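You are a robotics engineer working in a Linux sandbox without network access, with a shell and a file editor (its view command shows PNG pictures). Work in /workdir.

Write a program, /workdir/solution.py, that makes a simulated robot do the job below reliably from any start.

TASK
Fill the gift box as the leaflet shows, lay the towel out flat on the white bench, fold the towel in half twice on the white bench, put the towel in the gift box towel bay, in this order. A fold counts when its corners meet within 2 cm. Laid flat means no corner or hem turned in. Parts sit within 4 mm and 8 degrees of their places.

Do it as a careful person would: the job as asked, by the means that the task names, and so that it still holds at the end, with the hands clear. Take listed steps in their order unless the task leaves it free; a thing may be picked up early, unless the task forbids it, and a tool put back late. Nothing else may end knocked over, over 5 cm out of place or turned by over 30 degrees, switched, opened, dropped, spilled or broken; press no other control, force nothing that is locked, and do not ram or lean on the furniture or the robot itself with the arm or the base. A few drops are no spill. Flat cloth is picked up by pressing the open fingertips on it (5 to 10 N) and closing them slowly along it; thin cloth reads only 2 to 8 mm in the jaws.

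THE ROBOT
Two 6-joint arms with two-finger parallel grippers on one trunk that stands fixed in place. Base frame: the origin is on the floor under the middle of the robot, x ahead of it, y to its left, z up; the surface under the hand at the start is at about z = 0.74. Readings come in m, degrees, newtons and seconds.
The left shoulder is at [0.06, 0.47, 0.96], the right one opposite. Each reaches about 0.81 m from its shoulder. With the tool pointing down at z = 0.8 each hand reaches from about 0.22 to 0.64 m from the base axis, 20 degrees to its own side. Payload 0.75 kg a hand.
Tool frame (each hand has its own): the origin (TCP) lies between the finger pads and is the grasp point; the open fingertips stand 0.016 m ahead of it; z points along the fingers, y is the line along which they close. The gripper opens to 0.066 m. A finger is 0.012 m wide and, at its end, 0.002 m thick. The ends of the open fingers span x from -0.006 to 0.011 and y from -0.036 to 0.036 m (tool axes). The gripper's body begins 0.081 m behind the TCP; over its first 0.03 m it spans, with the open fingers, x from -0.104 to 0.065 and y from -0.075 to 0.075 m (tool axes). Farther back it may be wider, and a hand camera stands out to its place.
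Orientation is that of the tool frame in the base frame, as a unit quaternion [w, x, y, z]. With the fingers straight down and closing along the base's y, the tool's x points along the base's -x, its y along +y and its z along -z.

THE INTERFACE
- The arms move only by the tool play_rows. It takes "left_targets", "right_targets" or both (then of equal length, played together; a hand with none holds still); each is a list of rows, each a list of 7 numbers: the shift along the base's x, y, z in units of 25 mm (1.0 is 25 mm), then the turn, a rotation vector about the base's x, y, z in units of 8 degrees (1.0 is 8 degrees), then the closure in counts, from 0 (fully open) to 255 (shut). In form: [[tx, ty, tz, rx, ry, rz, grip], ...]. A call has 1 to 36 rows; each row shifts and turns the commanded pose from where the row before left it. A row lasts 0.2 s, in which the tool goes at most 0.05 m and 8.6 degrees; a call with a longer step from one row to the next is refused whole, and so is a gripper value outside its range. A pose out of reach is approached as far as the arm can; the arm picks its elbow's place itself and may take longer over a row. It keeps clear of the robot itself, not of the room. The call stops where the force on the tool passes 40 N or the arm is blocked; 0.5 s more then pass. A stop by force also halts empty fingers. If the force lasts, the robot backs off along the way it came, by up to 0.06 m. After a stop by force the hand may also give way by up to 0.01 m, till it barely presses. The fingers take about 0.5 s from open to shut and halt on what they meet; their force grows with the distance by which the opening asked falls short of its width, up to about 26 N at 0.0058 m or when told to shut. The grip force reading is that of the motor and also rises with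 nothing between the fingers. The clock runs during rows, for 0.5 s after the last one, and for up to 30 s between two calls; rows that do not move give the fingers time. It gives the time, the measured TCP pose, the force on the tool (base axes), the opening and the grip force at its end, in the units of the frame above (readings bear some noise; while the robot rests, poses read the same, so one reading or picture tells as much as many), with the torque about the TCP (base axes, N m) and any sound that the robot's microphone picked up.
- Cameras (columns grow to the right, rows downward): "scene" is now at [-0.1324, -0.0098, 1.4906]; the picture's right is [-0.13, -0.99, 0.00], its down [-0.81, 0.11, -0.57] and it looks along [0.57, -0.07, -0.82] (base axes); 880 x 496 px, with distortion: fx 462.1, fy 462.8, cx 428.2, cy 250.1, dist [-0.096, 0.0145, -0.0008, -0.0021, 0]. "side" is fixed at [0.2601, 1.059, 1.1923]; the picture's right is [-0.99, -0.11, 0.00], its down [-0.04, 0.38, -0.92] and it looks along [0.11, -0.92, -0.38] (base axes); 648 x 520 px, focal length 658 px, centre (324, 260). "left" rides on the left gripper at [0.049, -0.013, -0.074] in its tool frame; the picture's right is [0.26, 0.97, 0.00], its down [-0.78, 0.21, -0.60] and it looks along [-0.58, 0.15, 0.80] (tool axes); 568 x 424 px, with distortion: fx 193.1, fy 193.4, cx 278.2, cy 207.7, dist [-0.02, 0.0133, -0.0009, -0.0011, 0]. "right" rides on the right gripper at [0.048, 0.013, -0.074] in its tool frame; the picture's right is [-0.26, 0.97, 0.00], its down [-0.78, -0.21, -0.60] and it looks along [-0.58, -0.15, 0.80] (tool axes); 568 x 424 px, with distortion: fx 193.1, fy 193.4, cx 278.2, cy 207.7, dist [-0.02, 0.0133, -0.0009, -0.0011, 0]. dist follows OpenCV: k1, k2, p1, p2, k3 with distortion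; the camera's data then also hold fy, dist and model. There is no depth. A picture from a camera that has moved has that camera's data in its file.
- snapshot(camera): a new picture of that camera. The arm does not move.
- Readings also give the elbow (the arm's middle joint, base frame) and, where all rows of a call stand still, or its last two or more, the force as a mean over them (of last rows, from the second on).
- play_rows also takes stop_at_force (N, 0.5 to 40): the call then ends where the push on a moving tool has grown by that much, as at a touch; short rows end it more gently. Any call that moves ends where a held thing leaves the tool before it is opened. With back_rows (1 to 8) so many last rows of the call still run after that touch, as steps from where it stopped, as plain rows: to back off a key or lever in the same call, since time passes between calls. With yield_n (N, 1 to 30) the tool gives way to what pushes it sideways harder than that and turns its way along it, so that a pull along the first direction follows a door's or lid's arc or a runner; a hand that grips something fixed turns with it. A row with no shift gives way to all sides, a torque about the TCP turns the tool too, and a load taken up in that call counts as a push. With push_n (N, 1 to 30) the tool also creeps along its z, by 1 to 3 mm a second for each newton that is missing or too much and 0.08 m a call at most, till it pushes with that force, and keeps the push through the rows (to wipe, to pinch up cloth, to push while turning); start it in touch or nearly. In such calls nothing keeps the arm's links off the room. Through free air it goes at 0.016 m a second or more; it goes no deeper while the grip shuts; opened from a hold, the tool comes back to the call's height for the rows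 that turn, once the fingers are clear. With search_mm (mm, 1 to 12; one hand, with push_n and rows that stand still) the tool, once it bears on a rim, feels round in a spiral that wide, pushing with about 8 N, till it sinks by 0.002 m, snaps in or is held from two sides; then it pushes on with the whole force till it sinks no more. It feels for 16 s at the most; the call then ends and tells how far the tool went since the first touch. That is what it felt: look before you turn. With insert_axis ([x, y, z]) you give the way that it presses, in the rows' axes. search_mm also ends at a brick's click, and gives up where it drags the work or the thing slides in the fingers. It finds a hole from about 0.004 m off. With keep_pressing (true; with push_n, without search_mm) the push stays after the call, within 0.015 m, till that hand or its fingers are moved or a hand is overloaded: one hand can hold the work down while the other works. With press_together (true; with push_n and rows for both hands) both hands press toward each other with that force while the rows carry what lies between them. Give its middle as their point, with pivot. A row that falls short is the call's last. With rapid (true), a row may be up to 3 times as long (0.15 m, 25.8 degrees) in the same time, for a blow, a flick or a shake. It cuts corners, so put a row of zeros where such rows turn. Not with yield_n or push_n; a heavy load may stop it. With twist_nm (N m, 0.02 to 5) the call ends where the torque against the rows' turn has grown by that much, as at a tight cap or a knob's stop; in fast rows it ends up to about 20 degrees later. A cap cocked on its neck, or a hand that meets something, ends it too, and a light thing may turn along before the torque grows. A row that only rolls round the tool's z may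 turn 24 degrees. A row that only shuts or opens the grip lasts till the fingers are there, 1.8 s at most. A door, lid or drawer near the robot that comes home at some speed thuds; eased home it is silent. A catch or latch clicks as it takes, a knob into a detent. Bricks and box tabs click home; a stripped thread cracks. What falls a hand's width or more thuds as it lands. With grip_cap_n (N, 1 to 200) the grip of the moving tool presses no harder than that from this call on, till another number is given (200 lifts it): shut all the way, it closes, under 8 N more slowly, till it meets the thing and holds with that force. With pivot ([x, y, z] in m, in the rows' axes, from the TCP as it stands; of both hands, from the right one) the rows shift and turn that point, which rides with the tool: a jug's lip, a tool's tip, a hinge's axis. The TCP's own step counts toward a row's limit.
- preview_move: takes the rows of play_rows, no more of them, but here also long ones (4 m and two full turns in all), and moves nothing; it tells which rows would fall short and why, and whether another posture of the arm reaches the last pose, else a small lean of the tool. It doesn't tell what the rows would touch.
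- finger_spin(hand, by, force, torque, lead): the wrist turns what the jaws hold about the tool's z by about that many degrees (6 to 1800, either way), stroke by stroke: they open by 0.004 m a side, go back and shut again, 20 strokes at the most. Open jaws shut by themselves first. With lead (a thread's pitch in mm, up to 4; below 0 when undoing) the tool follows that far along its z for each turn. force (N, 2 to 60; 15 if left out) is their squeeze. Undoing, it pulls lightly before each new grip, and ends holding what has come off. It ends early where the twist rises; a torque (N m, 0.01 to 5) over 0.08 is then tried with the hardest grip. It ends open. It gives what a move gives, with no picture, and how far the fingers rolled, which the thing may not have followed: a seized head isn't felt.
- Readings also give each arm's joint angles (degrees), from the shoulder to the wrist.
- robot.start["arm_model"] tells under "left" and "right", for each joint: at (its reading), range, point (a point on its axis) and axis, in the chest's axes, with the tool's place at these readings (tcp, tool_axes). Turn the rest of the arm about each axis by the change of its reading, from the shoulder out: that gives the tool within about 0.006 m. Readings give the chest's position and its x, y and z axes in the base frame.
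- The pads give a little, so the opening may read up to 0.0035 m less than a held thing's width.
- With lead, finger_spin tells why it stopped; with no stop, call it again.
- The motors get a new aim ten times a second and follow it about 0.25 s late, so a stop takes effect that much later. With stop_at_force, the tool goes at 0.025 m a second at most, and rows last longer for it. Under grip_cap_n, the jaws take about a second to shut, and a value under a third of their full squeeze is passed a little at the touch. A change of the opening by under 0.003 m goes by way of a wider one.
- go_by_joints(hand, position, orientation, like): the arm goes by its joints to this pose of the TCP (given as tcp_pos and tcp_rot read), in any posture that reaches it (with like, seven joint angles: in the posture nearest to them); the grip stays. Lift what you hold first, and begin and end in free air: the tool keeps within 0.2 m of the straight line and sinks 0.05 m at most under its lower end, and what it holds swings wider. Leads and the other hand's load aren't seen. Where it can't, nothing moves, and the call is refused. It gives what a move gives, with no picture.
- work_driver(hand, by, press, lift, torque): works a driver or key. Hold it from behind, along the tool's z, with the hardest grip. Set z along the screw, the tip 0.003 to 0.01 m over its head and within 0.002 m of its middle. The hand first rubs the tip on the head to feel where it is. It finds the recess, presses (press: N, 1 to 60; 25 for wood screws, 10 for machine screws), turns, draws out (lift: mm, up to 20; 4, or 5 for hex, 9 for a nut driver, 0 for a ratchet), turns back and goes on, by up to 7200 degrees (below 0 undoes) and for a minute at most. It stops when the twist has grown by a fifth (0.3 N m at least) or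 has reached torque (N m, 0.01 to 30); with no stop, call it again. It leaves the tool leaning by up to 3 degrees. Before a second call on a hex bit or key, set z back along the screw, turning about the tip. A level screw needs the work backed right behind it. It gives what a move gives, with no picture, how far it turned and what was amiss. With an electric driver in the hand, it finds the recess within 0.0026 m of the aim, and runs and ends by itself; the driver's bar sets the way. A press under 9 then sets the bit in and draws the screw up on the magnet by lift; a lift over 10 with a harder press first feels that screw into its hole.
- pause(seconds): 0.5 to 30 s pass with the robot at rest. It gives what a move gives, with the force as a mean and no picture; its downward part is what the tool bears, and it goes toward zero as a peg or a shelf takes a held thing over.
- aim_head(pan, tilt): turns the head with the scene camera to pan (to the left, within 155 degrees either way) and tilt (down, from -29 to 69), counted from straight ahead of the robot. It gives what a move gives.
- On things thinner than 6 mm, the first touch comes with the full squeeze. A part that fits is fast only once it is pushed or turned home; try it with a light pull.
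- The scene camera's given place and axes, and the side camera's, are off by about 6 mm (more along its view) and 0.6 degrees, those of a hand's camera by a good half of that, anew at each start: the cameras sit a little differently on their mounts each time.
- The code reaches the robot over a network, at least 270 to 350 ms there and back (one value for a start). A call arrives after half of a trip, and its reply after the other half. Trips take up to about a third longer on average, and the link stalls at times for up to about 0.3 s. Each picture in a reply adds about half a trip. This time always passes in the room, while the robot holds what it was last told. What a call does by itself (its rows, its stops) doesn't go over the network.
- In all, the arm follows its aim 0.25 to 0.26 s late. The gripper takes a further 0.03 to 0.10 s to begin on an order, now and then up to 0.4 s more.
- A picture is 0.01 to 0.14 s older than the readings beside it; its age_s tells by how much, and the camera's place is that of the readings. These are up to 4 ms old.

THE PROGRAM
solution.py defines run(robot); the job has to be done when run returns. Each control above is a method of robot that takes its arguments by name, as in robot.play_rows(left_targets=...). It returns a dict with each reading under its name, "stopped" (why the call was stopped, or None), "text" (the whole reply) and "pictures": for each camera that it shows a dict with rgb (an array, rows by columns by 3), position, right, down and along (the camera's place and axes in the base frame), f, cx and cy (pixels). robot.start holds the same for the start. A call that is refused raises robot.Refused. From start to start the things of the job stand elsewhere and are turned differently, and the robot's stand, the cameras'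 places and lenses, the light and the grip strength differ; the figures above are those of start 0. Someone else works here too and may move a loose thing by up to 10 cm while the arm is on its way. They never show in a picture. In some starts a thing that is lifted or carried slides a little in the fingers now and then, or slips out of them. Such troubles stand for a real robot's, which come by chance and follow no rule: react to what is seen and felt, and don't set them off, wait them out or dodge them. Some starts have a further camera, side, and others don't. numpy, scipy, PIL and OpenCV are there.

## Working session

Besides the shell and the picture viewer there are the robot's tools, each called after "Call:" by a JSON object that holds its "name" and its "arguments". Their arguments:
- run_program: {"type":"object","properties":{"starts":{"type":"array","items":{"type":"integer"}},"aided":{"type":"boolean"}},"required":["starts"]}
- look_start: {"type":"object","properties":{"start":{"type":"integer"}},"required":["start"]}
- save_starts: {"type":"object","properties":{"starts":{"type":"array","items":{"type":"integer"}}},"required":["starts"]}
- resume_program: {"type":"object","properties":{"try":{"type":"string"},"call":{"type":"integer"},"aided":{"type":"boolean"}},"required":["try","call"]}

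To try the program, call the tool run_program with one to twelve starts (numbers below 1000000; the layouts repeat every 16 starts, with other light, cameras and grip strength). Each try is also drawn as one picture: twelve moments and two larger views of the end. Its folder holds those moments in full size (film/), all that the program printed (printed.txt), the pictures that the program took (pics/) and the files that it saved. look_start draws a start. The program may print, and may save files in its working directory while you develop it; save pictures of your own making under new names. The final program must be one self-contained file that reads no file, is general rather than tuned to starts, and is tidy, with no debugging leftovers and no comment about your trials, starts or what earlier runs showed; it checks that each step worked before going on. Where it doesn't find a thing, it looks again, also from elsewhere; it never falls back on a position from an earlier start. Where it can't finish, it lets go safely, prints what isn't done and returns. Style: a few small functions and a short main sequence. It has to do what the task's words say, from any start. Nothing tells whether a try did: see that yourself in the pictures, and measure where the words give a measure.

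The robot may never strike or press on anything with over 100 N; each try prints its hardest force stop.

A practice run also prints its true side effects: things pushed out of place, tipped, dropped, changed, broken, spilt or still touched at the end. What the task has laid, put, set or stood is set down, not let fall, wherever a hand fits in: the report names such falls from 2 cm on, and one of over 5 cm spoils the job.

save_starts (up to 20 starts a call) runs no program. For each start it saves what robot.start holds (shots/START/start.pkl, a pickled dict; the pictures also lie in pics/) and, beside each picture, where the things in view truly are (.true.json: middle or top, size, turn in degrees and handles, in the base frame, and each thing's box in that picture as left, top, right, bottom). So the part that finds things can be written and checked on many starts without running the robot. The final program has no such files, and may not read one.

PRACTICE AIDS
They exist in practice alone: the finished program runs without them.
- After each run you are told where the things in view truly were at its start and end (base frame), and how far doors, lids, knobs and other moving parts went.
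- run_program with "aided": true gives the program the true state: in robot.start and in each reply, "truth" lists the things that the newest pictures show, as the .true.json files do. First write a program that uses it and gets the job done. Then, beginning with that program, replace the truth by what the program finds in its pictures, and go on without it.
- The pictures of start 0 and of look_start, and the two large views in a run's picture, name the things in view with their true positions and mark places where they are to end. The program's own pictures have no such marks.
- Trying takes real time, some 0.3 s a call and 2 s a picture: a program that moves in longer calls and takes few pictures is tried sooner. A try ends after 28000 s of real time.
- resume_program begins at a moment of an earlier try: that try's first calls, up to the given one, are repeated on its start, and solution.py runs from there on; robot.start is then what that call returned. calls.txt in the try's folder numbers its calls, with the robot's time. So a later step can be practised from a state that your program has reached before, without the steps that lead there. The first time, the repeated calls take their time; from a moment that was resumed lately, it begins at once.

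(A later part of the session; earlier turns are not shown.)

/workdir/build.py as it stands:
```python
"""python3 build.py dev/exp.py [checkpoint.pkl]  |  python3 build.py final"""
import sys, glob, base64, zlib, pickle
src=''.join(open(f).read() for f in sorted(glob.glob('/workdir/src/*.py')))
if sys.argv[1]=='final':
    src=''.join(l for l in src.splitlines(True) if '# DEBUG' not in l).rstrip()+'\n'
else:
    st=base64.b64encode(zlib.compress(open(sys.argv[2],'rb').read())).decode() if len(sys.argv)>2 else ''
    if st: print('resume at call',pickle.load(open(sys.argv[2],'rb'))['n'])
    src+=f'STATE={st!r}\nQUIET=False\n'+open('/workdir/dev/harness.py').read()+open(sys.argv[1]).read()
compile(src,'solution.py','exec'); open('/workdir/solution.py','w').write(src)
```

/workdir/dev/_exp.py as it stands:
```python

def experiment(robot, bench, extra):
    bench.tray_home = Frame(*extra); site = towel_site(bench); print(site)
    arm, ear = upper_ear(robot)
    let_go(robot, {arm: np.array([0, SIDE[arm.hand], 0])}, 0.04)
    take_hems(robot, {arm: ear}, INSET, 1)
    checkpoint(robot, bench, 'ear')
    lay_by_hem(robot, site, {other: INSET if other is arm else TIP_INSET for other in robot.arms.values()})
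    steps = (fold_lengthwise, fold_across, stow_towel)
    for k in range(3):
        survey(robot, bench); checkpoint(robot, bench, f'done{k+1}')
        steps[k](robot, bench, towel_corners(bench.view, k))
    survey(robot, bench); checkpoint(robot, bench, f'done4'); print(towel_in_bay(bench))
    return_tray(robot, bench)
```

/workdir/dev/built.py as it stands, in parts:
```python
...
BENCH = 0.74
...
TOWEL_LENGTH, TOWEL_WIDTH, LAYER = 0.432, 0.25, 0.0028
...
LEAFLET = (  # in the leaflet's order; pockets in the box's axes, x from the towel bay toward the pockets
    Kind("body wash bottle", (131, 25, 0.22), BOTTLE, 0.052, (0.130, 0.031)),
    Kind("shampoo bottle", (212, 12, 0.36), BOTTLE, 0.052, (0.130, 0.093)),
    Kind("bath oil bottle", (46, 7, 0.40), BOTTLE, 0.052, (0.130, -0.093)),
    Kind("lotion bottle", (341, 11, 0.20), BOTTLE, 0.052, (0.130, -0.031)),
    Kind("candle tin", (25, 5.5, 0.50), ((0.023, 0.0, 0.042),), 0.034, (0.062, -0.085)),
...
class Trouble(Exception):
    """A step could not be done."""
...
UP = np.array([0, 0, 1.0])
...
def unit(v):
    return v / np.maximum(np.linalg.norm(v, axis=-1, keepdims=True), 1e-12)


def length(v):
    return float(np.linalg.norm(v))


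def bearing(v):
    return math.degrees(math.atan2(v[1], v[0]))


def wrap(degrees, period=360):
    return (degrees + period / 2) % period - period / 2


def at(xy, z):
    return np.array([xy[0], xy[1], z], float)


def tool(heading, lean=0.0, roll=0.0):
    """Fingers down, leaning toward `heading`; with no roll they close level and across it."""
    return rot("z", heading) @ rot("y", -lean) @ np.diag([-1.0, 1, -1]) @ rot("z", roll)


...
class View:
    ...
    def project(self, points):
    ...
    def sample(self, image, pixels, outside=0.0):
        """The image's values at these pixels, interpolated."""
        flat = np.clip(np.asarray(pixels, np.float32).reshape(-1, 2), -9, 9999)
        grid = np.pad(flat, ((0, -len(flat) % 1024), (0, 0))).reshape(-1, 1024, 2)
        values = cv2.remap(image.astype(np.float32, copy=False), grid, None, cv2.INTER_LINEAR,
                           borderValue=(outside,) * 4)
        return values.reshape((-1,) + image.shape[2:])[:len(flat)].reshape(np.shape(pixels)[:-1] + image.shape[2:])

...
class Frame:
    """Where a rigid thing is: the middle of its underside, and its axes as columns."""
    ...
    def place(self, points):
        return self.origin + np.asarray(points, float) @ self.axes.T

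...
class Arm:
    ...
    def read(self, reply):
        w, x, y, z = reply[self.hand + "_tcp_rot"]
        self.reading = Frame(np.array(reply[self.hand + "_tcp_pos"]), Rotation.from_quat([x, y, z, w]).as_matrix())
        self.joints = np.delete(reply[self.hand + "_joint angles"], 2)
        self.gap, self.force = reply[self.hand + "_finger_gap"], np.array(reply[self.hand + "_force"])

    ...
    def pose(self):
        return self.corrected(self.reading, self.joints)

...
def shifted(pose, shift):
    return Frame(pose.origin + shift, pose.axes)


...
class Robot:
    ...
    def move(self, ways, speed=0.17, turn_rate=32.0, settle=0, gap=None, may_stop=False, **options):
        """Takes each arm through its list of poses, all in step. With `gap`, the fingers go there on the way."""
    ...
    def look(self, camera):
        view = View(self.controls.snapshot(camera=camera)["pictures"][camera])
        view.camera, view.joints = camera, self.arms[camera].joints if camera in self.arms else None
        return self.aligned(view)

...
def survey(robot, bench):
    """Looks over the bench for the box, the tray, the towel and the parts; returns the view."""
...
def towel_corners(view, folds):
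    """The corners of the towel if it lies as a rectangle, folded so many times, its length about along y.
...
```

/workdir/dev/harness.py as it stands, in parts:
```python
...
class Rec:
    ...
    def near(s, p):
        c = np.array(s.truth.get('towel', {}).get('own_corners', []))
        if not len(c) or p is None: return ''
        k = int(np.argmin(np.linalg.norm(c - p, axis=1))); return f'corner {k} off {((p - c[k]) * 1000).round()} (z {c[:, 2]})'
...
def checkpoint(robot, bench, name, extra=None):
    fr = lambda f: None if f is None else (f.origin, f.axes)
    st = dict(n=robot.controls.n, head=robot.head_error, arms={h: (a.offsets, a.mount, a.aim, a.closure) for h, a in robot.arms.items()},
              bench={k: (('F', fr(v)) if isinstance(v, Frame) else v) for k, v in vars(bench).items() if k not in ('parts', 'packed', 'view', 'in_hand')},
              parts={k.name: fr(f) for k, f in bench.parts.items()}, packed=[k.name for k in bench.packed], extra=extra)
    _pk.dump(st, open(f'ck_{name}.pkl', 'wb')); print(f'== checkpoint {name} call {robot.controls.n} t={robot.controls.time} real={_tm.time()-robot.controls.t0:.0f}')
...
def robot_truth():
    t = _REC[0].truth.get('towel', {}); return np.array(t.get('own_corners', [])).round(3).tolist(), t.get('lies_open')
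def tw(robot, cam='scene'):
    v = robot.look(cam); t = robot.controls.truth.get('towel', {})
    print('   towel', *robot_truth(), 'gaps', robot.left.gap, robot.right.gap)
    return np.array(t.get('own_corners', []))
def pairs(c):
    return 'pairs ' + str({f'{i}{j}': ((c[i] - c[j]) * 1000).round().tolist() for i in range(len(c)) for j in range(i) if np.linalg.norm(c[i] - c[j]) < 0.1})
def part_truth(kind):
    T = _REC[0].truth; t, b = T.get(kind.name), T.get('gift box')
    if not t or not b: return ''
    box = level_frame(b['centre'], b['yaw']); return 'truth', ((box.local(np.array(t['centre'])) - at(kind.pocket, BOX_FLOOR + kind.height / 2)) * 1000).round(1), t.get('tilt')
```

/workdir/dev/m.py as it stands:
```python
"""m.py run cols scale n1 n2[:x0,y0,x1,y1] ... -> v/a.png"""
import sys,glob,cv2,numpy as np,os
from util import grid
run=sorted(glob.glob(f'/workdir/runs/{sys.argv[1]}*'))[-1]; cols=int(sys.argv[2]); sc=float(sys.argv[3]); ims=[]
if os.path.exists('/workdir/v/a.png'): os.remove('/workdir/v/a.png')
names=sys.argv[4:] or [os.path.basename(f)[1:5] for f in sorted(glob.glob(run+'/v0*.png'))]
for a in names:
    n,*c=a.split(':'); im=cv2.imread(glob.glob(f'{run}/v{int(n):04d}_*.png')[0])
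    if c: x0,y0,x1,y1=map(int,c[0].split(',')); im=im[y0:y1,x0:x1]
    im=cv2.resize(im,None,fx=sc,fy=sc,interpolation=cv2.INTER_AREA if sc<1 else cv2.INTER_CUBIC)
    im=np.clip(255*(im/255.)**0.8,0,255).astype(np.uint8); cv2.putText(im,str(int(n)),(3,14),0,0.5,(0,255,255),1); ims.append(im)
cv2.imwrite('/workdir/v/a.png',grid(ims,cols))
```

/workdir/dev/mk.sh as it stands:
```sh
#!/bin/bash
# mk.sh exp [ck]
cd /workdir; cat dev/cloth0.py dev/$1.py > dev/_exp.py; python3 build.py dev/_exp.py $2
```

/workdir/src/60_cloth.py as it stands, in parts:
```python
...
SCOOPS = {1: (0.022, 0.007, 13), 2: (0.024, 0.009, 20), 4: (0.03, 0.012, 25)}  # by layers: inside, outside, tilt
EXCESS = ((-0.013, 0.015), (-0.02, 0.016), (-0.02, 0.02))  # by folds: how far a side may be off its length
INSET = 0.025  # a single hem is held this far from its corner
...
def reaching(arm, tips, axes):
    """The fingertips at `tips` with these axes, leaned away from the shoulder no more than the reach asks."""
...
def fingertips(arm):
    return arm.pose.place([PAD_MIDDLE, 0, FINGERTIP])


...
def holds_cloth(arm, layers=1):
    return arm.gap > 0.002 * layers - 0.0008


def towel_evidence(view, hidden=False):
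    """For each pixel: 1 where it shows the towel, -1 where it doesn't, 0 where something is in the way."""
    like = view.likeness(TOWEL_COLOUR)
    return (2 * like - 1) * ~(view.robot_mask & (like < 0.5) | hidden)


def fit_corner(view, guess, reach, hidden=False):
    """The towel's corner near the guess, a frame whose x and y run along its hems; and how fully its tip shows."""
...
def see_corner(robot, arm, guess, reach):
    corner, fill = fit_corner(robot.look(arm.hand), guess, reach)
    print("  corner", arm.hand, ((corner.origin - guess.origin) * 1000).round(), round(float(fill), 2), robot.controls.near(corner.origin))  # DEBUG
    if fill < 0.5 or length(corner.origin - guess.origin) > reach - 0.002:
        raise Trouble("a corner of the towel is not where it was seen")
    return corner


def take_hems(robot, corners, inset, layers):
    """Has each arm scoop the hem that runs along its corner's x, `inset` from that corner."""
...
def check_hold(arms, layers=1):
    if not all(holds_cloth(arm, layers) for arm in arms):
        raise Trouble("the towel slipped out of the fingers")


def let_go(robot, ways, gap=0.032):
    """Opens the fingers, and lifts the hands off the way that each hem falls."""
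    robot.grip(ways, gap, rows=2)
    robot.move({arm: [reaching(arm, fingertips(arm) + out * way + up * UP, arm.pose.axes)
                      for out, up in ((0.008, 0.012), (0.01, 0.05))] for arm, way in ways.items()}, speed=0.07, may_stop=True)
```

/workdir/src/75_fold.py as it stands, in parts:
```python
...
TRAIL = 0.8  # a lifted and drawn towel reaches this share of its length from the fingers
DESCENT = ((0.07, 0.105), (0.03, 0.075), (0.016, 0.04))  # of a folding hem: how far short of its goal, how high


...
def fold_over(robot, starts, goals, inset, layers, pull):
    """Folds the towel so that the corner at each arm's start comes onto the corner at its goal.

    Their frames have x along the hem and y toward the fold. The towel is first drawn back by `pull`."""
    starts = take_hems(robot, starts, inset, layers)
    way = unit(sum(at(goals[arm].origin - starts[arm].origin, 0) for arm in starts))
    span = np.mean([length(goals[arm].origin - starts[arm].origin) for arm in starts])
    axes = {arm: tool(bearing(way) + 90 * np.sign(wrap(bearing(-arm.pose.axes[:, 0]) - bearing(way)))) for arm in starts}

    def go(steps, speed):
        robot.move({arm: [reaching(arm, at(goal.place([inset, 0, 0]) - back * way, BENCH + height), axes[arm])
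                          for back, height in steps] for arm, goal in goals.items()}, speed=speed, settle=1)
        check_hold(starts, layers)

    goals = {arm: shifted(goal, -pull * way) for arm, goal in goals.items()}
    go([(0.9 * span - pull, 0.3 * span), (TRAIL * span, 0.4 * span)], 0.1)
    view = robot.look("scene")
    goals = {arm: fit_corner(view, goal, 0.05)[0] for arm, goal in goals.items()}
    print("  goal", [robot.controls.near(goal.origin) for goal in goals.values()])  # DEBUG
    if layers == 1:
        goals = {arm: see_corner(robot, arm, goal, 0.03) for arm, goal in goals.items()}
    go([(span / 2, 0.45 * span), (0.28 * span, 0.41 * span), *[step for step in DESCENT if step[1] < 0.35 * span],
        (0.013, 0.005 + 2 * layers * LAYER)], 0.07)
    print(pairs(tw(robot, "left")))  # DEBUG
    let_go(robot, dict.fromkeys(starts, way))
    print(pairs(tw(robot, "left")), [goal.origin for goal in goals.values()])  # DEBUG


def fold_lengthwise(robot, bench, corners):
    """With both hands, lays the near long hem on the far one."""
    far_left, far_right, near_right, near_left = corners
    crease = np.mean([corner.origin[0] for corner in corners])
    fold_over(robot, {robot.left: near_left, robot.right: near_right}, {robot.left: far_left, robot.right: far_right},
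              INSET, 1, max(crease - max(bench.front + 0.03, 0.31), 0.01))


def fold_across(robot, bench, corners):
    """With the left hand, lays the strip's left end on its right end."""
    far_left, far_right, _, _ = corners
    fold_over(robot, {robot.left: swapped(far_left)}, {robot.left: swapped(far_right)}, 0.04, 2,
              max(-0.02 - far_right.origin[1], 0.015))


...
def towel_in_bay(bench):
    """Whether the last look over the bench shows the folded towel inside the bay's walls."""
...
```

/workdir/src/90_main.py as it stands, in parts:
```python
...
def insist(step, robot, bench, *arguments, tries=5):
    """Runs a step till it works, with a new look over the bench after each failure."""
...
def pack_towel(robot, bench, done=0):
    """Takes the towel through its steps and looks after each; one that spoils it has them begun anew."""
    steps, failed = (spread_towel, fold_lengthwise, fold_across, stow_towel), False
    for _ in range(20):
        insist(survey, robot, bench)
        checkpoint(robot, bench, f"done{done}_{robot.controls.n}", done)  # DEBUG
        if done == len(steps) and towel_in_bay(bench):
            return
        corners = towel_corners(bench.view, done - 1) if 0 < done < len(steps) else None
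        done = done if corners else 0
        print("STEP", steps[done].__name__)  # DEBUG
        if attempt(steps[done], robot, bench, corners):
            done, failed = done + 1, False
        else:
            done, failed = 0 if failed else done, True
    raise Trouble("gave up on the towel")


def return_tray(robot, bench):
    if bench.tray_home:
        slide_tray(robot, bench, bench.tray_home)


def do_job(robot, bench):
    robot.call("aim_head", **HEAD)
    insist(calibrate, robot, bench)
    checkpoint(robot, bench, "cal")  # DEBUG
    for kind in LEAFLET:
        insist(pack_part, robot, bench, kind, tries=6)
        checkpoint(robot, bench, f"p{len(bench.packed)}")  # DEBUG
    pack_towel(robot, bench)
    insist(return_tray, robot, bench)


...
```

Call:
{"name": "resume_program", "arguments": {"try": "024_start0", "call": 213, "aided": true}}

```text
start 0: the program ran to its end; ended at 506 s after 34 calls; force stops 0; side effects: gift tray was pushed out of place; picture: runs/038_start0/film.png
truly, at the start (base frame, m): gift box middle [0.45, -0.369, 0.758], turned -173.0 degrees; shampoo bottle middle [0.556, 0.012, 0.781], turned -158.0 degrees; body wash bottle middle [0.474, -0.049, 0.781], turned 112.0 degrees; lotion bottle middle [0.564, -0.171, 0.781], turned 162.0 degrees; bath oil bottle middle [0.348, 0.114, 0.781], turned 98.0 degrees; bath salt jar middle [0.326, -0.02, 0.766], turned -52.0 degrees; hand cream jar middle [0.459, -0.162, 0.763], turned -168.0 degrees; candle tin middle [0.445, 0.122, 0.761], turned -161.0 degrees; towel middle [0.457, 0.279, 0.773], its own corners [[0.359, 0.289, 0.747], [0.447, 0.339, 0.747], [0.6, 0.235, 0.757], [0.488, 0.351, 0.798]], 23% lying open; white bench top [0.59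, -0.08, 0.74], turned -90.0 degrees; gift box towel bay top [0.519, -0.36, 0.744], turned -173.0 degrees; towel tray middle [0.476, 0.334, 0.751], turned -75.0 degrees
truly, at the end (base frame, m): gift box middle [0.451, -0.366, 0.758], turned -173.0 degrees; shampoo bottle middle [0.335, -0.476, 0.785], turned -163.0 degrees; body wash bottle middle [0.325, -0.414, 0.785], turned 78.0 degrees; lotion bottle middle [0.319, -0.353, 0.785], turned -154.0 degrees; bath oil bottle middle [0.311, -0.29, 0.785], turned 69.0 degrees; bath salt jar middle [0.399, -0.459, 0.77], turned -110.0 degrees; hand cream jar middle [0.388, -0.374, 0.767], turned 170.0 degrees; candle tin middle [0.379, -0.291, 0.765], turned -69.0 degrees; towel middle [0.382, 0.167, 0.747], its own corners [[0.452, 0.386, 0.743], [0.427, 0.379, 0.743], [0.425, -0.053, 0.743], [0.444, -0.049, 0.76]], 52% lying open; white bench top [0.59, -0.08, 0.74], turned -90.0 degrees; gift box towel bay top [0.52, -0.357, 0.744], turned -173.0 degrees; grey lead middle [0.384, -0.905, 0.743]; grey plug middle [0.522, -0.859, 0.746], turned -90.0 degrees
ar right [0.307 0.027 0.742] 61 1.0 0.1 corner 3 off [-1.  1. -1.] (z [0.765 0.749 0.758 0.743])
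   [218 right]
  corner right [0. 4. 0.] 1.0 corner 3 off [-0.  3. -1.] (z [0.765 0.749 0.748 0.743])
  touch [(np.float64(5.4), np.float64(12.9))]
  scoop [('right', 0.0026)]
== checkpoint ear call 222 t=445.8 real=42
   [228 scene]
== checkpoint done1 call 228 t=464.2 real=82
  corners [[0.533, 0.378], [0.55, -0.06], [0.291, -0.056], [0.283, 0.372]] [1.0, 1.0, 1.0, 1.0] 0 [ 7.  8. -4.  1.]
  truth ([[0.282, 0.374, 0.748], [0.533, 0.379, 0.743], [0.548, -0.058, 0.743], [0.29, -0.055, 0.743]], 1.0)
   [230 left]
  corner left [1. 0. 0.] 1.0 corner 0 off [ 2. -2. -6.] (z [0.748 0.743 0.743 0.743])
   [231 right]
  corner right [-1.  4.  0.] 1.0 corner 3 off [ 1.  3. -1.] (z [0.748 0.743 0.743 0.743])
  touch [(np.float64(2.9), np.float64(4.0)), (np.float64(4.5), np.float64(16.2))]
  touch [(np.float64(1.9), np.float64(13.3)), (np.float64(4.5), np.float64(10.8))]
  scoop [('left', 0.0034), ('right', 0.0026)]
   [238 scene]
  goal ['corner 1 off [  2. -11.  -1.] (z [0.843 0.743 0.743 0.849])', 'corner 2 off [-2. -8. -1.] (z [0.843 0.743 0.743 0.849])']
   [239 left]
  corner left [ 1. 13.  0.] 1.0 corner 1 off [ 3.  3. -1.] (z [0.843 0.743 0.743 0.849])
   [240 right]
  corner right [7. 9. 0.] 1.0 corner 2 off [ 5.  1. -1.] (z [0.842 0.743 0.743 0.849])
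   [242 left]
   towel [[0.431, 0.382, 0.764], [0.431, 0.378, 0.743], [0.437, -0.05, 0.743], [0.445, -0.047, 0.761]] 0.46 gaps 0.0035 0.0026
pairs {'10': [0.0, -4.0, -21.0], '32': [8.0, 3.0, 18.0]}
   [245 left]
   towel [[0.452, 0.386, 0.743], [0.427, 0.379, 0.743], [0.425, -0.053, 0.743], [0.444, -0.049, 0.76]] 0.52 gaps 0.0317 0.0317
pairs {'10': [-25.0, -7.0, 0.0], '32': [19.0, 4.0, 17.0]} [array([0.428, 0.386, 0.742]), array([ 0.451, -0.051,  0.742])]
   [247 scene]
== checkpoint done2 call 247 t=505.1 real=174
  corners [[0.454, 0.381], [0.455, -0.051], [0.313, -0.05], [0.322, 0.384]] [1.0, 1.0, 1.0, 1.0] 0 [ 0. 17.  3.  7.]
  truth ([[0.452, 0.386, 0.743], [0.427, 0.379, 0.743], [0.425, -0.053, 0.743], [0.444, -0.049, 0.76]], 0.52)
Traceback (most recent call last):
  File "solution.py", line 1909, in run
    try: experiment(robot, bench, extra)
  File "solution.py", line 1941, in experiment
    steps[k](robot, bench, towel_corners(bench.view, k))
  File "solution.py", line 1718, in fold_across
    far_left, far_right, _, _ = corners
TypeError: cannot unpack non-iterable NoneType object
end t=505.1 real=175
```

```bash
cd /workdir && python3 - <<'EOF'
p='/workdir/src/75_fold.py'; s=open(p).read()
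s=s.replace('''DESCENT = ((0.07, 0.105), (0.03, 0.075), (0.016, 0.04))  # of a folding hem: how far short of its goal, how high
''','''STUB = 0.021  # so much of a scooped hem is inside the fingers
''')
s=s.replace('''    go([(span / 2, 0.45 * span), (0.28 * span, 0.41 * span), *[step for step in DESCENT if step[1] < 0.35 * span],
        (0.013, 0.005 + 2 * layers * LAYER)], 0.07)
''','''    top = span / 2 - 0.018
    go([(span / 2, top), (top, top), (0.04, 0.04 + layers * LAYER), (STUB, 0.005 + 2 * layers * LAYER)], 0.07)
''')
open(p,'w').write(s)
EOF
cat > dev/e_g2.py <<'EOF'
EXCESS = ((-0.05, 0.05),) * 3
def experiment(robot, bench, extra):
    steps = (fold_lengthwise, fold_across, stow_towel)
    for k in range(extra or 0, 3):
        survey(robot, bench); checkpoint(robot, bench, f'done{k+1}', k)
        steps[k](robot, bench, towel_corners(bench.view, k))
    survey(robot, bench); checkpoint(robot, bench, f'done4'); print(towel_in_bay(bench))
    return_tray(robot, bench)
EOF
dev/mk.sh e_g2 runs/038_start0/ck_done1.pkl
```

```text
resume at call 228
```

Call:
{"name": "resume_program", "arguments": {"try": "038_start0", "call": 228, "aided": true}}

```text
start 0: the program ran to its end; ended at 660 s after 78 calls; force stops 0; side effects: none; picture: runs/039_start0/film.png
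truly, at the start (base frame, m): gift box middle [0.45, -0.369, 0.758], turned -173.0 degrees; shampoo bottle middle [0.556, 0.012, 0.781], turned -158.0 degrees; body wash bottle middle [0.474, -0.049, 0.781], turned 112.0 degrees; lotion bottle middle [0.564, -0.171, 0.781], turned 162.0 degrees; bath oil bottle middle [0.348, 0.114, 0.781], turned 98.0 degrees; bath salt jar middle [0.326, -0.02, 0.766], turned -52.0 degrees; hand cream jar middle [0.459, -0.162, 0.763], turned -168.0 degrees; candle tin middle [0.445, 0.122, 0.761], turned -161.0 degrees; towel middle [0.457, 0.279, 0.773], its own corners [[0.359, 0.289, 0.747], [0.447, 0.339, 0.747], [0.6, 0.235, 0.757], [0.488, 0.351, 0.798]], 23% lying open; white bench top [0.59, -0.08, 0.74], turned -90.0 degrees; gift box towel bay top [0.519, -0.36, 0.744], turned -173.0 degrees; towel tray middle [0.476, 0.334, 0.751], turned -75.0 degrees
truly, at the end (base frame, m): gift box middle [0.451, -0.366, 0.758], turned -173.0 degrees; shampoo bottle middle [0.335, -0.476, 0.785], turned -163.0 degrees; body wash bottle middle [0.325, -0.414, 0.785], turned 78.0 degrees; lotion bottle middle [0.319, -0.353, 0.785], turned -154.0 degrees; bath oil bottle middle [0.311, -0.29, 0.785], turned 69.0 degrees; bath salt jar middle [0.399, -0.459, 0.77], turned -110.0 degrees; hand cream jar middle [0.388, -0.374, 0.767], turned 170.0 degrees; candle tin middle [0.379, -0.291, 0.765], turned -69.0 degrees; towel middle [0.524, -0.363, 0.759], its own corners [[0.592, -0.448, 0.764], [0.601, -0.418, 0.764], [0.594, -0.461, 0.747], [0.597, -0.453, 0.757]], 26% lying open; white bench top [0.59, -0.08, 0.74], turned -90.0 degrees; gift box towel bay top [0.52, -0.357, 0.744], turned -173.0 degrees; grey lead middle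 [0.384, -0.905, 0.743]; grey plug middle [0.522, -0.859, 0.746], turned -90.0 degrees
7]] 0.27 gaps 0.0035 0.0325
pairs {'10': [3.0, 10.0, -2.0], '20': [17.0, -20.0, -28.0], '21': [14.0, -30.0, -26.0], '30': [14.0, -15.0, -14.0], '31': [11.0, -25.0, -12.0], '32': [-3.0, 5.0, 14.0]}
   [261 left]
   towel [[0.43, -0.021, 0.757], [0.439, 0.004, 0.767], [0.444, -0.023, 0.743], [0.442, -0.018, 0.756]] 0.27 gaps 0.0325 0.0325
pairs {'10': [9.0, 25.0, 10.0], '20': [14.0, -2.0, -14.0], '21': [5.0, -27.0, -24.0], '30': [12.0, 3.0, -1.0], '31': [3.0, -22.0, -11.0], '32': [-2.0, 5.0, 13.0]} [array([ 0.447, -0.02 ,  0.744])]
   [263 scene]
== checkpoint done3 call 263 t=546.2 real=163
  corners [[0.438, 0.197], [0.449, -0.025], [0.318, -0.037], [0.298, 0.174]] [1.0, 0.98, 1.0, 0.99] 0 [ 6.  7. -4. 17.]
  truth ([[0.43, -0.021, 0.757], [0.439, 0.004, 0.767], [0.444, -0.023, 0.743], [0.442, -0.018, 0.756]], 0.27)
   [265 right]
  corner right [1. 2. 0.] 0.97 corner 2 off [6. 0. 5.] (z [0.757 0.767 0.743 0.756])
  touch [(np.float64(4.8), np.float64(11.9))]
  scoop [('right', 0.007)]
   [274 right]
  corner right [ 0. 11.  0.] 0.95 corner 2 off [7. 1. 5.] (z [0.759 0.766 0.743 0.755])
  touch [(np.float64(5.0), np.float64(9.6))]
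  scoop [('right', 0.0069)]
   [283 right]
  corner right [ 1. 16.  0.] 0.94 corner 2 off [7. 2. 5.] (z [0.759 0.764 0.743 0.753])
  touch [(np.float64(5.0), np.float64(11.8))]
  scoop [('right', 0.008)]
   [290 scene]
   towel [[0.554, -0.245, 1.089], [0.556, -0.218, 1.073], [0.566, -0.274, 1.083], [0.566, -0.252, 1.083]] 0.08 gaps 0.0325 0.0077
   [292 right]
   towel [[0.584, -0.433, 0.773], [0.594, -0.423, 0.765], [0.591, -0.452, 0.763], [0.593, -0.445, 0.767]] 0.25 gaps 0.0325 0.0075
pairs {'10': [10.0, 10.0, -8.0], '20': [7.0, -19.0, -10.0], '21': [-3.0, -29.0, -2.0], '30': [9.0, -12.0, -6.0], '31': [-1.0, -22.0, 2.0], '32': [2.0, 7.0, 4.0]}
   [295 right]
   towel [[0.592, -0.448, 0.764], [0.601, -0.418, 0.764], [0.594, -0.461, 0.747], [0.597, -0.453, 0.757]] 0.26 gaps 0.0325 0.0237
pairs {'10': [9.0, 30.0, 0.0], '20': [2.0, -13.0, -17.0], '21': [-7.0, -43.0, -17.0], '30': [5.0, -5.0, -7.0], '31': [-4.0, -35.0, -7.0], '32': [3.0, 8.0, 10.0]}
   [297 scene]
== checkpoint done4 call 297 t=634.3 real=363
  in bay -0.14103573415033854 0.005978573866584045 -0.11509212677675183 0.11956563919630703 [0.134 0.225] ([[0.592, -0.448, 0.764], [0.601, -0.418, 0.764], [0.594, -0.461, 0.747], [0.597, -0.453, 0.757]], 0.26)
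True
   [299 left]
  tray (array([0.01 , 0.005, 0.   ]), 0.0)
  tray gap 0.0026
   [306 scene]
end t=659.7 real=387
```

```bash
cd /workdir && grep -E "pairs|corners|scoop|goal" runs/039_start0/printed.txt | head -12 | cut -c1-200; python3 dev/m.py 039 4 0.62 245 247:130,30,698,454 258 261 263:130,30,698,454 265 290:130,30,698,454 295 2>&1 | tail -n 1; ls runs/039_start0 | grep v0 | tr '\n' ' '
```

```text
  corners [[0.533, 0.378], [0.55, -0.06], [0.291, -0.056], [0.283, 0.372]] [1.0, 1.0, 1.0, 1.0] 0 [ 7.  8. -4.  1.]
  scoop [('left', 0.0026), ('right', 0.0026)]
  goal ['corner 1 off [  0. -12.  -1.] (z [0.851 0.743 0.743 0.845])', 'corner 2 off [ -4. -15.  -1.] (z [0.851 0.743 0.743 0.845])']
pairs {'10': [17.0, 0.0, -13.0], '32': [-14.0, 2.0, 19.0]}
pairs {'10': [14.0, -6.0, -6.0], '32': [-6.0, 6.0, 19.0]} [array([0.421, 0.391, 0.742]), array([ 0.452, -0.045,  0.742])]
  corners [[0.416, 0.402], [0.447, -0.041], [0.313, -0.043], [0.293, 0.39]] [0.92, 1.0, 1.0, 1.0] 0 [12.  9.  2. -1.]
  scoop [('left', 0.004)]
  goal ['corner 2 off [5. 0. 1.] (z [0.927 0.902 0.743 0.762])']
pairs {'10': [3.0, 10.0, -2.0], '20': [17.0, -20.0, -28.0], '21': [14.0, -30.0, -26.0], '30': [14.0, -15.0, -14.0], '31': [11.0, -25.0, -12.0], '32': [-3.0, 5.0, 14.0]}
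pairs {'10': [9.0, 25.0, 10.0], '20': [14.0, -2.0, -14.0], '21': [5.0, -27.0, -24.0], '30': [12.0, 3.0, -1.0], '31': [3.0, -22.0, -11.0], '32': [-2.0, 5.0, 13.0]} [array([ 0.447, -0.02 ,  0.744])]
  corners [[0.438, 0.197], [0.449, -0.025], [0.318, -0.037], [0.298, 0.174]] [1.0, 0.98, 1.0, 0.99] 0 [ 6.  7. -4. 17.]
  scoop [('right', 0.007)]
IndexError: list index out of range
v0229_scene.png v0231_left.png v0232_right.png v0239_scene.png v0240_left.png v0241_right.png v0243_left.png v0246_left.png v0248_scene.png v0250_left.png v0256_scene.png v0258_left.png v0261_left.png v0263_scene.png v0265_right.png v0274_right.png v0283_right.png v0290_scene.png v0292_right.png v0295_right.png v0297_scene.png v0299_left.png v0306_scene.png 
```

View /workdir/v/a.png

```text
The path /workdir/v/a.png does not exist. Please provide a valid path.
```

```bash
cd /workdir && python3 dev/m.py 039 4 0.62 246 250 256:130,30,698,454 258 261 263:130,30,698,454 265 283 290:130,30,698,454 292 295 297:230,30,798,454
```

```text
(no output)
```

View /workdir/v/a.png

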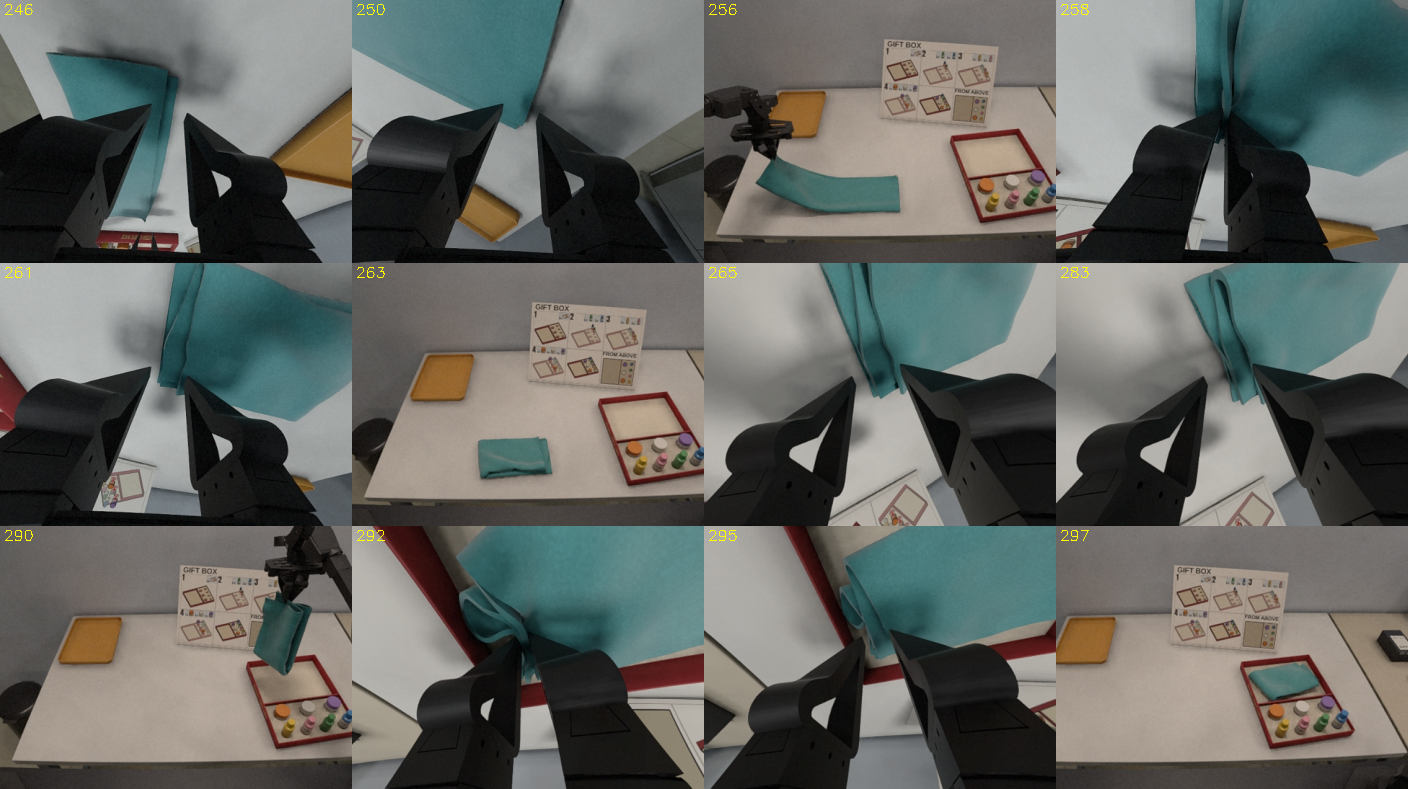

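```bash
cd /workdir && python3 - <<'EOF'
p='/workdir/src/75_fold.py'; s=open(p).read()
a=s.index('STUB ='); b=s.index('def fold_lengthwise')
s=s[:a]+'''STUB = {1: 0.012, 2: 0.013}  # by layers: a released hem falls so far beyond the fingertips


def swapped(corner):
    return Frame(corner.origin, corner.axes[:, [1, 0, 2]])


def lower_hem(robot, arm, way, stretch):
    """How far the lower layer's hem lies beyond the fingertips, judged over a stretch on the camera's side."""
    view, steps = robot.look(arm.hand), np.arange(-0.02, 0.06, 0.0005)
    beside = np.cross(UP, way) * np.sign(np.cross(UP, way) @ arm.pose.axes[:, 0])
    points = at(fingertips(arm), BENCH + LAYER) + steps[:, None, None] * way + np.arange(0.007, stretch, 0.001)[:, None] * beside
    return steps[np.argmax(view.sample(towel_evidence(view), view.project(points)).sum(1).cumsum())]


def fold_over(robot, starts, goals, inset, layers, pull):
    """Folds the towel so that the corner at each arm's start comes onto the corner at its goal.

    Their frames have x along the hem and y toward the fold. The towel is first drawn back by `pull`."""
    starts = take_hems(robot, starts, inset, layers)
    way = unit(sum(at(goals[arm].origin - starts[arm].origin, 0) for arm in starts))
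    span = np.mean([length(goals[arm].origin - starts[arm].origin) for arm in starts])
    axes = {arm: tool(bearing(way) + 90 * np.sign(wrap(bearing(-arm.pose.axes[:, 0]) - bearing(way)))) for arm in starts}
    leads, top, low = dict.fromkeys(starts, 0.0), span / 2 - 0.018, 0.005 + 2 * layers * LAYER

    def go(steps, speed):
        robot.move({arm: [reaching(arm, at(goal.place([inset, 0, 0]) + (leads[arm] * (height > low) - back) * way, BENCH + height),
                                   axes[arm]) for back, height in steps] for arm, goal in goals.items()}, speed=speed, settle=1)
        check_hold(starts, layers)

    goals = {arm: shifted(goal, -pull * way) for arm, goal in goals.items()}
    go([(0.9 * span - pull, 0.3 * span), (TRAIL * span, 0.4 * span)], 0.1)
    for _ in range(4):
        view = robot.look("scene")
        goals = {arm: fit_corner(view, goal, 0.05)[0] for arm, goal in goals.items()}
        if layers == 1:
            goals = {arm: see_corner(robot, arm, goal, 0.03) for arm, goal in goals.items()}
        print("  goal", [robot.controls.near(goal.origin) for goal in goals.values()])  # DEBUG
        go([(span / 2, top), (top - 0.004, top), (0.036, 0.048 + layers * LAYER), (0.015, low), (0.004, low)], 0.07)
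        misses = {arm: lower_hem(robot, arm, way, min(inset - 0.005, 0.04)) - STUB[layers] for arm in starts}
        print("  misses", [round(1000 * m) for m in misses.values()], [fingertips(arm) for arm in starts], robot_truth())  # DEBUG
        if max(map(abs, misses.values())) < 0.004:
            break
        go([(0.04, 0.05), (span / 2, top), (TRAIL * span, 0.4 * span)], 0.1)
        leads = {arm: leads[arm] + misses[arm] for arm in starts}
    else:
        raise Trouble("the towel's hems do not come to meet")
    let_go(robot, dict.fromkeys(starts, way))
    print([pairs(tw(robot, arm.hand)) for arm in starts][-1])  # DEBUG


'''+s[b:]
s=s.replace("swapped(far_right)}, 0.04, 2,","swapped(far_right)}, 0.05, 2,")
open(p,'w').write(s)
p='/workdir/src/60_cloth.py'; s=open(p).read()
s=s.replace("    return arm.gap > 0.002 * layers - 0.0008","    return arm.gap > 0.00175 * layers - 0.0005")
s=s.replace('''    if not all(holds_cloth(arm, layers) for arm in arms):
        raise''','''    if not all(holds_cloth(arm, max(layers - 0.5, 1)) for arm in arms):
        raise''')
s=s.replace("EXCESS = ((-0.013, 0.015), (-0.02, 0.016), (-0.02, 0.02))","EXCESS = ((-0.013, 0.018), (-0.02, 0.025), (-0.025, 0.03))")
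open(p,'w').write(s)
p='/workdir/src/90_main.py'; s=open(p).read()
s=s.replace("for _ in range(20):","for _ in range(8):").replace("insist(pack_part, robot, bench, kind, tries=6)","insist(pack_part, robot, bench, kind, tries=3)")
open(p,'w').write(s)
EOF
cat > dev/e_all.py <<'EOF'
QUIET = True
def experiment(robot, bench, extra):
    do_job(robot, bench)
    print('FINAL', pairs(tw(robot)), [part_truth(k)[1:] for k in LEAFLET])
EOF
dev/mk.sh e_all
```

```text
(no output)
```

Call:
{"name": "run_program", "arguments": {"starts": [1,2,4,7,9,11], "aided": true}}

```text
start 1: the program ran to its end; ended at 1486 s after 690 calls; force stops 0; side effects: gift tray was pushed out of place; gift towel is still touched; picture: runs/040_start1/film.png
truly, at the start (base frame, m): gift box middle [0.439, -0.372, 0.758], turned -90.0 degrees; shampoo bottle middle [0.595, -0.143, 0.781], turned -50.0 degrees; body wash bottle middle [0.373, 0.066, 0.781], turned -98.0 degrees; lotion bottle middle [0.504, -0.09, 0.781], turned -44.0 degrees; bath oil bottle middle [0.464, 0.046, 0.781], turned 156.0 degrees; bath salt jar middle [0.423, -0.047, 0.766], turned 45.0 degrees; hand cream jar middle [0.316, -0.051, 0.763], turned -136.0 degrees; candle tin middle [0.438, 0.121, 0.761], turned 162.0 degrees; towel middle [0.47, 0.262, 0.765], its own corners [[0.365, 0.278, 0.743], [0.453, 0.3, 0.747], [0.618, 0.201, 0.743], [0.413, 0.191, 0.743]], 32% lying open; white bench top [0.59, -0.08, 0.74], turned -90.0 degrees; gift box towel bay top [0.439, -0.302, 0.744], turned -90.0 degrees; towel tray middle [0.537, 0.355, 0.751], turned -102.0 degrees
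truly, at the end (base frame, m): gift box middle [0.437, -0.374, 0.758], turned -90.0 degrees; shampoo bottle middle [0.53, -0.504, 0.785], turned -83.0 degrees; body wash bottle middle [0.469, -0.503, 0.785], turned -159.0 degrees; lotion bottle middle [0.407, -0.504, 0.785], turned -89.0 degrees; bath oil bottle middle [0.344, -0.505, 0.785], turned 98.0 degrees; bath salt jar middle [0.529, -0.443, 0.777], turned -51.0 degrees; hand cream jar middle [0.438, -0.435, 0.767], turned 155.0 degrees; candle tin middle [0.353, -0.435, 0.765], turned 52.0 degrees; towel middle [0.453, 0.167, 0.752], its own corners [[0.482, -0.077, 0.744], [0.316, 0.043, 0.743], [0.465, 0.421, 0.763], [0.38, 0.224, 0.746]], 45% lying open; white bench top [0.59, -0.08, 0.74], turned -90.0 degrees; gift box towel bay top [0.437, -0.304, 0.744], turned -90.0 degrees; towel tray middle [0.775, 0.396, 0.751], turned -91.0 degrees; leaflet middle [0.805, -0.222, 0.873], turned -84.0 degrees

start 2: the program ran to its end; ended at 776 s after 399 calls; force stops 0; side effects: none; picture: runs/040_start2/film.png
truly, at the start (base frame, m): gift box middle [0.437, -0.391, 0.758], turned -99.0 degrees; shampoo bottle middle [0.46, 0.12, 0.781], turned 76.0 degrees; body wash bottle middle [0.548, 0.013, 0.781], turned -71.0 degrees; lotion bottle middle [0.399, 0.131, 0.781], turned -75.0 degrees; bath oil bottle middle [0.292, 0.023, 0.781], turned -162.0 degrees; bath salt jar middle [0.417, 0.033, 0.766], turned -16.0 degrees; hand cream jar middle [0.475, -0.163, 0.763], turned 28.0 degrees; candle tin middle [0.277, -0.073, 0.761], turned -12.0 degrees; towel middle [0.41, 0.329, 0.773], its own corners [[0.281, 0.344, 0.744], [0.42, 0.4, 0.749], [0.536, 0.285, 0.747],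 [0.436, 0.396, 0.749]], 22% lying open; white bench top [0.54, -0.03, 0.74], turned -90.0 degrees; gift box towel bay top [0.448, -0.322, 0.744], turned -99.0 degrees
truly, at the end (base frame, m): gift box middle [0.443, -0.372, 0.758], turned -100.0 degrees; shampoo bottle middle [0.513, -0.516, 0.785], turned -8.0 degrees; body wash bottle middle [0.451, -0.506, 0.785], turned -124.0 degrees; lotion bottle middle [0.388, -0.514, 0.784], turned 137.0 degrees; bath oil bottle middle [0.328, -0.485, 0.785], turned 126.0 degrees; bath salt jar middle [0.515, -0.448, 0.77], turned -18.0 degrees; hand cream jar middle [0.431, -0.434, 0.767], turned 37.0 degrees; candle tin middle [0.348, -0.419, 0.765], turned -26.0 degrees; towel middle [0.446, -0.306, 0.759], its own corners [[0.569, -0.265, 0.747], [0.418, -0.22, 0.747], [0.554, -0.265, 0.759], [0.57, -0.265, 0.755]], 26% lying open; white bench top [0.54, -0.03, 0.74], turned -90.0 degrees; gift box towel bay top [0.455, -0.303, 0.744], turned -100.0 degrees; grey lead middle [0.334, -0.855, 0.743]; grey plug middle [0.472, -0.809, 0.746], turned -90.0 degrees; grey plug middle [0.472, -0.901, 0.746], turned -90.0 degrees; towel tray middle [0.492, 0.365, 0.751], turned -114.0 degrees

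start 4: the program ran to its end; ended at 315 s after 174 calls; force stops 0; side effects: none; picture: runs/040_start4/film.png
truly, at the start (base frame, m): gift box middle [0.553, -0.26, 0.758], turned -20.0 degrees; shampoo bottle middle [0.459, 0.028, 0.781], turned 99.0 degrees; body wash bottle middle [0.449, -0.036, 0.781], turned 112.0 degrees; lotion bottle middle [0.584, 0.088, 0.781], turned 153.0 degrees; bath oil bottle middle [0.399, 0.147, 0.781], turned 121.0 degrees; bath salt jar middle [0.608, -0.005, 0.766], turned -63.0 degrees; hand cream jar middle [0.529, 0.016, 0.763], turned -85.0 degrees; candle tin middle [0.337, 0.011, 0.761], turned 165.0 degrees; towel middle [0.506, 0.329, 0.772], its own corners [[0.407, 0.342, 0.747], [0.498, 0.388, 0.747], [0.643, 0.267, 0.757], [0.53, 0.383, 0.771]], 24% lying open; white bench top [0.64, -0.03, 0.74], turned -90.0 degrees; gift box towel bay top [0.488, -0.236, 0.744], turned -20.0 degrees; towel tray middle [0.495, 0.35, 0.751], turned -102.0 degrees
truly, at the end (base frame, m): gift box middle [0.552, -0.26, 0.758], turned -20.0 degrees; shampoo bottle middle [0.705, -0.217, 0.785], turned 49.0 degrees; body wash bottle middle [0.683, -0.277, 0.785], turned 81.0 degrees; lotion bottle middle [0.661, -0.334, 0.785], turned 140.0 degrees; bath oil bottle middle [0.641, -0.391, 0.785], turned 67.0 degrees; bath salt jar middle [0.608, -0.005, 0.766], turned -63.0 degrees; hand cream jar middle [0.609, -0.282, 0.767], turned -143.0 degrees; candle tin middle [0.579, -0.361, 0.765], turned 62.0 degrees; towel middle [0.506, 0.329, 0.772], its own corners [[0.407, 0.342, 0.747], [0.498, 0.388, 0.747], [0.643, 0.267, 0.757], [0.53, 0.383, 0.771]], 24% lying open; white bench top [0.64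, -0.03, 0.74], turned -90.0 degrees; gift box towel bay top [0.486, -0.235, 0.744], turned -20.0 degrees; grey lead middle [0.434, -0.855, 0.743]

start 7: the program ran to its end; ended at 1380 s after 747 calls; force stops 1, the hardest at 40 N; side effects: gift towel on the floor; gift tray was pushed out of place; picture: runs/040_start7/film.png
truly, at the start (base frame, m): gift box middle [0.417, -0.258, 0.758], turned -89.0 degrees; shampoo bottle middle [0.693, 0.227, 0.781], turned -11.0 degrees; body wash bottle middle [0.585, -0.052, 0.781], turned 15.0 degrees; lotion bottle middle [0.589, 0.198, 0.781], turned -67.0 degrees; bath oil bottle middle [0.472, 0.002, 0.781], turned -172.0 degrees; bath salt jar middle [0.345, 0.062, 0.766], turned 147.0 degrees; hand cream jar middle [0.321, -0.041, 0.763], turned -58.0 degrees; candle tin middle [0.572, 0.044, 0.761], turned 19.0 degrees; towel middle [0.454, 0.43, 0.771], its own corners [[0.357, 0.443, 0.747], [0.449, 0.488, 0.747], [0.589, 0.379, 0.769], [0.469, 0.495, 0.765]], 24% lying open; white bench top [0.59, 0.07, 0.74], turned -90.0 degrees; gift box towel bay top [0.416, -0.188, 0.744], turned -89.0 degrees; towel tray middle [0.453, 0.45, 0.751], turned -75.0 degrees
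truly, at the end (base frame, m): gift box middle [0.417, -0.258, 0.758], turned -89.0 degrees; shampoo bottle middle [0.513, -0.387, 0.785], turned -109.0 degrees; body wash bottle middle [0.45, -0.388, 0.785], turned -12.0 degrees; lotion bottle middle [0.389, -0.388, 0.785], turned -130.0 degrees; bath oil bottle middle [0.327, -0.39, 0.785], turned 157.0 degrees; bath salt jar middle [0.504, -0.32, 0.77], turned 144.0 degrees; hand cream jar middle [0.419, -0.321, 0.767], turned -43.0 degrees; candle tin middle [0.334, -0.32, 0.765], turned 74.0 degrees; towel middle [0.185, 0.28, 0.018], its own corners [[0.131, 0.091, 0.052], [0.057, 0.268, 0.008], [0.209, 0.496, 0.003], [0.076, 0.3, 0.015]], 44% lying open; white bench top [0.59, 0.07, 0.74], turned -90.0 degrees; gift box towel bay top [0.416, -0.188, 0.744], turned -89.0 degrees

start 9: the program ran to its end; ended at 1281 s after 609 calls; force stops 0; side effects: gift tray was pushed out of place; picture: runs/040_start9/film.png
truly, at the start (base frame, m): gift box middle [0.467, -0.27, 0.758], turned -119.0 degrees; shampoo bottle middle [0.295, 0.027, 0.781], turned -104.0 degrees; body wash bottle middle [0.3, 0.241, 0.781], turned 76.0 degrees; lotion bottle middle [0.556, 0.029, 0.781], turned -103.0 degrees; bath oil bottle middle [0.413, 0.022, 0.781], turned -29.0 degrees; bath salt jar middle [0.295, 0.112, 0.766], turned 17.0 degrees; hand cream jar middle [0.558, 0.133, 0.763], turned -76.0 degrees; candle tin middle [0.576, 0.259, 0.761], turned -45.0 degrees; towel middle [0.456, 0.431, 0.771], its own corners [[0.357, 0.442, 0.747], [0.448, 0.488, 0.747], [0.594, 0.372, 0.743], [0.477, 0.492, 0.761]], 23% lying open; white bench top [0.59, 0.07, 0.74], turned -90.0 degrees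; gift box towel bay top [0.501, -0.209, 0.744], turned -119.0 degrees; towel tray middle [0.423, 0.477, 0.751], turned -71.0 degrees
truly, at the end (base frame, m): gift box middle [0.456, -0.285, 0.758], turned -118.0 degrees; shampoo bottle middle [0.476, -0.444, 0.785], turned -161.0 degrees; body wash bottle middle [0.421, -0.415, 0.785], turned 10.0 degrees; lotion bottle middle [0.376, -0.363, 0.777], turned -15.0 degrees; bath oil bottle middle [0.314, -0.356, 0.785], turned -56.0 degrees; bath salt jar middle [0.501, -0.38, 0.77], turned -9.0 degrees; hand cream jar middle [0.426, -0.339, 0.767], turned -115.0 degrees; candle tin middle [0.352, -0.301, 0.765], turned -76.0 degrees; towel middle [0.484, -0.227, 0.759], its own corners [[0.617, -0.231, 0.747], [0.489, -0.134, 0.747], [0.6, -0.222, 0.762], [0.61, -0.229, 0.755]], 27% lying open; white bench top [0.59, 0.07, 0.74], turned -90.0 degrees; gift box towel bay top [0.489, -0.224, 0.744], turned -118.0 degrees; leaflet middle [0.809, -0.229, 0.873], turned -88.0 degrees

start 11: the program ran to its end; ended at 1227 s after 668 calls; force stops 0; side effects: gift tray was pushed out of place; picture: runs/040_start11/film.png
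truly, at the start (base frame, m): gift box middle [0.469, -0.52, 0.758], turned 176.0 degrees; shampoo bottle middle [0.486, 0.108, 0.781], turned -59.0 degrees; body wash bottle middle [0.562, -0.175, 0.781], turned 9.0 degrees; lotion bottle middle [0.299, -0.174, 0.781], turned -179.0 degrees; bath oil bottle middle [0.278, 0.043, 0.781], turned 151.0 degrees; bath salt jar middle [0.377, -0.109, 0.766], turned -11.0 degrees; hand cream jar middle [0.32, -0.039, 0.763], turned -8.0 degrees; candle tin middle [0.488, -0.165, 0.761], turned -176.0 degrees; towel middle [0.407, 0.231, 0.772], its own corners [[0.308, 0.241, 0.747], [0.399, 0.288, 0.747], [0.549, 0.172, 0.753], [0.428, 0.287, 0.763]], 23% lying open; white bench top [0.54, -0.13, 0.74], turned -90.0 degrees; gift box towel bay top [0.538, -0.525, 0.744], turned 176.0 degrees; towel tray middle [0.411, 0.288, 0.751], turned -85.0 degrees
truly, at the end (base frame, m): gift box middle [0.466, -0.528, 0.758], turned 177.0 degrees; shampoo bottle middle [0.332, -0.614, 0.785], turned -154.0 degrees; body wash bottle middle [0.336, -0.552, 0.785], turned -34.0 degrees; lotion bottle middle [0.337, -0.489, 0.785], turned 77.0 degrees; bath oil bottle middle [0.34, -0.429, 0.785], turned 95.0 degrees; bath salt jar middle [0.399, -0.609, 0.77], turned -81.0 degrees; hand cream jar middle [0.403, -0.524, 0.767], turned -75.0 degrees; candle tin middle [0.409, -0.44, 0.765], turned 173.0 degrees; towel middle [0.342, 0.091, 0.761], its own corners [[0.226, 0.143, 0.743], [0.309, 0.142, 0.743], [0.389, 0.119, 0.754], [0.263, 0.11, 0.756]], 26% lying open; white bench top [0.54, -0.13, 0.74], turned -90.0 degrees; gift box towel bay top [0.536, -0.532, 0.744], turned 177.0 degrees; leaflet middle [0.77, -0.282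, 0.873], turned -91.0 degrees
```

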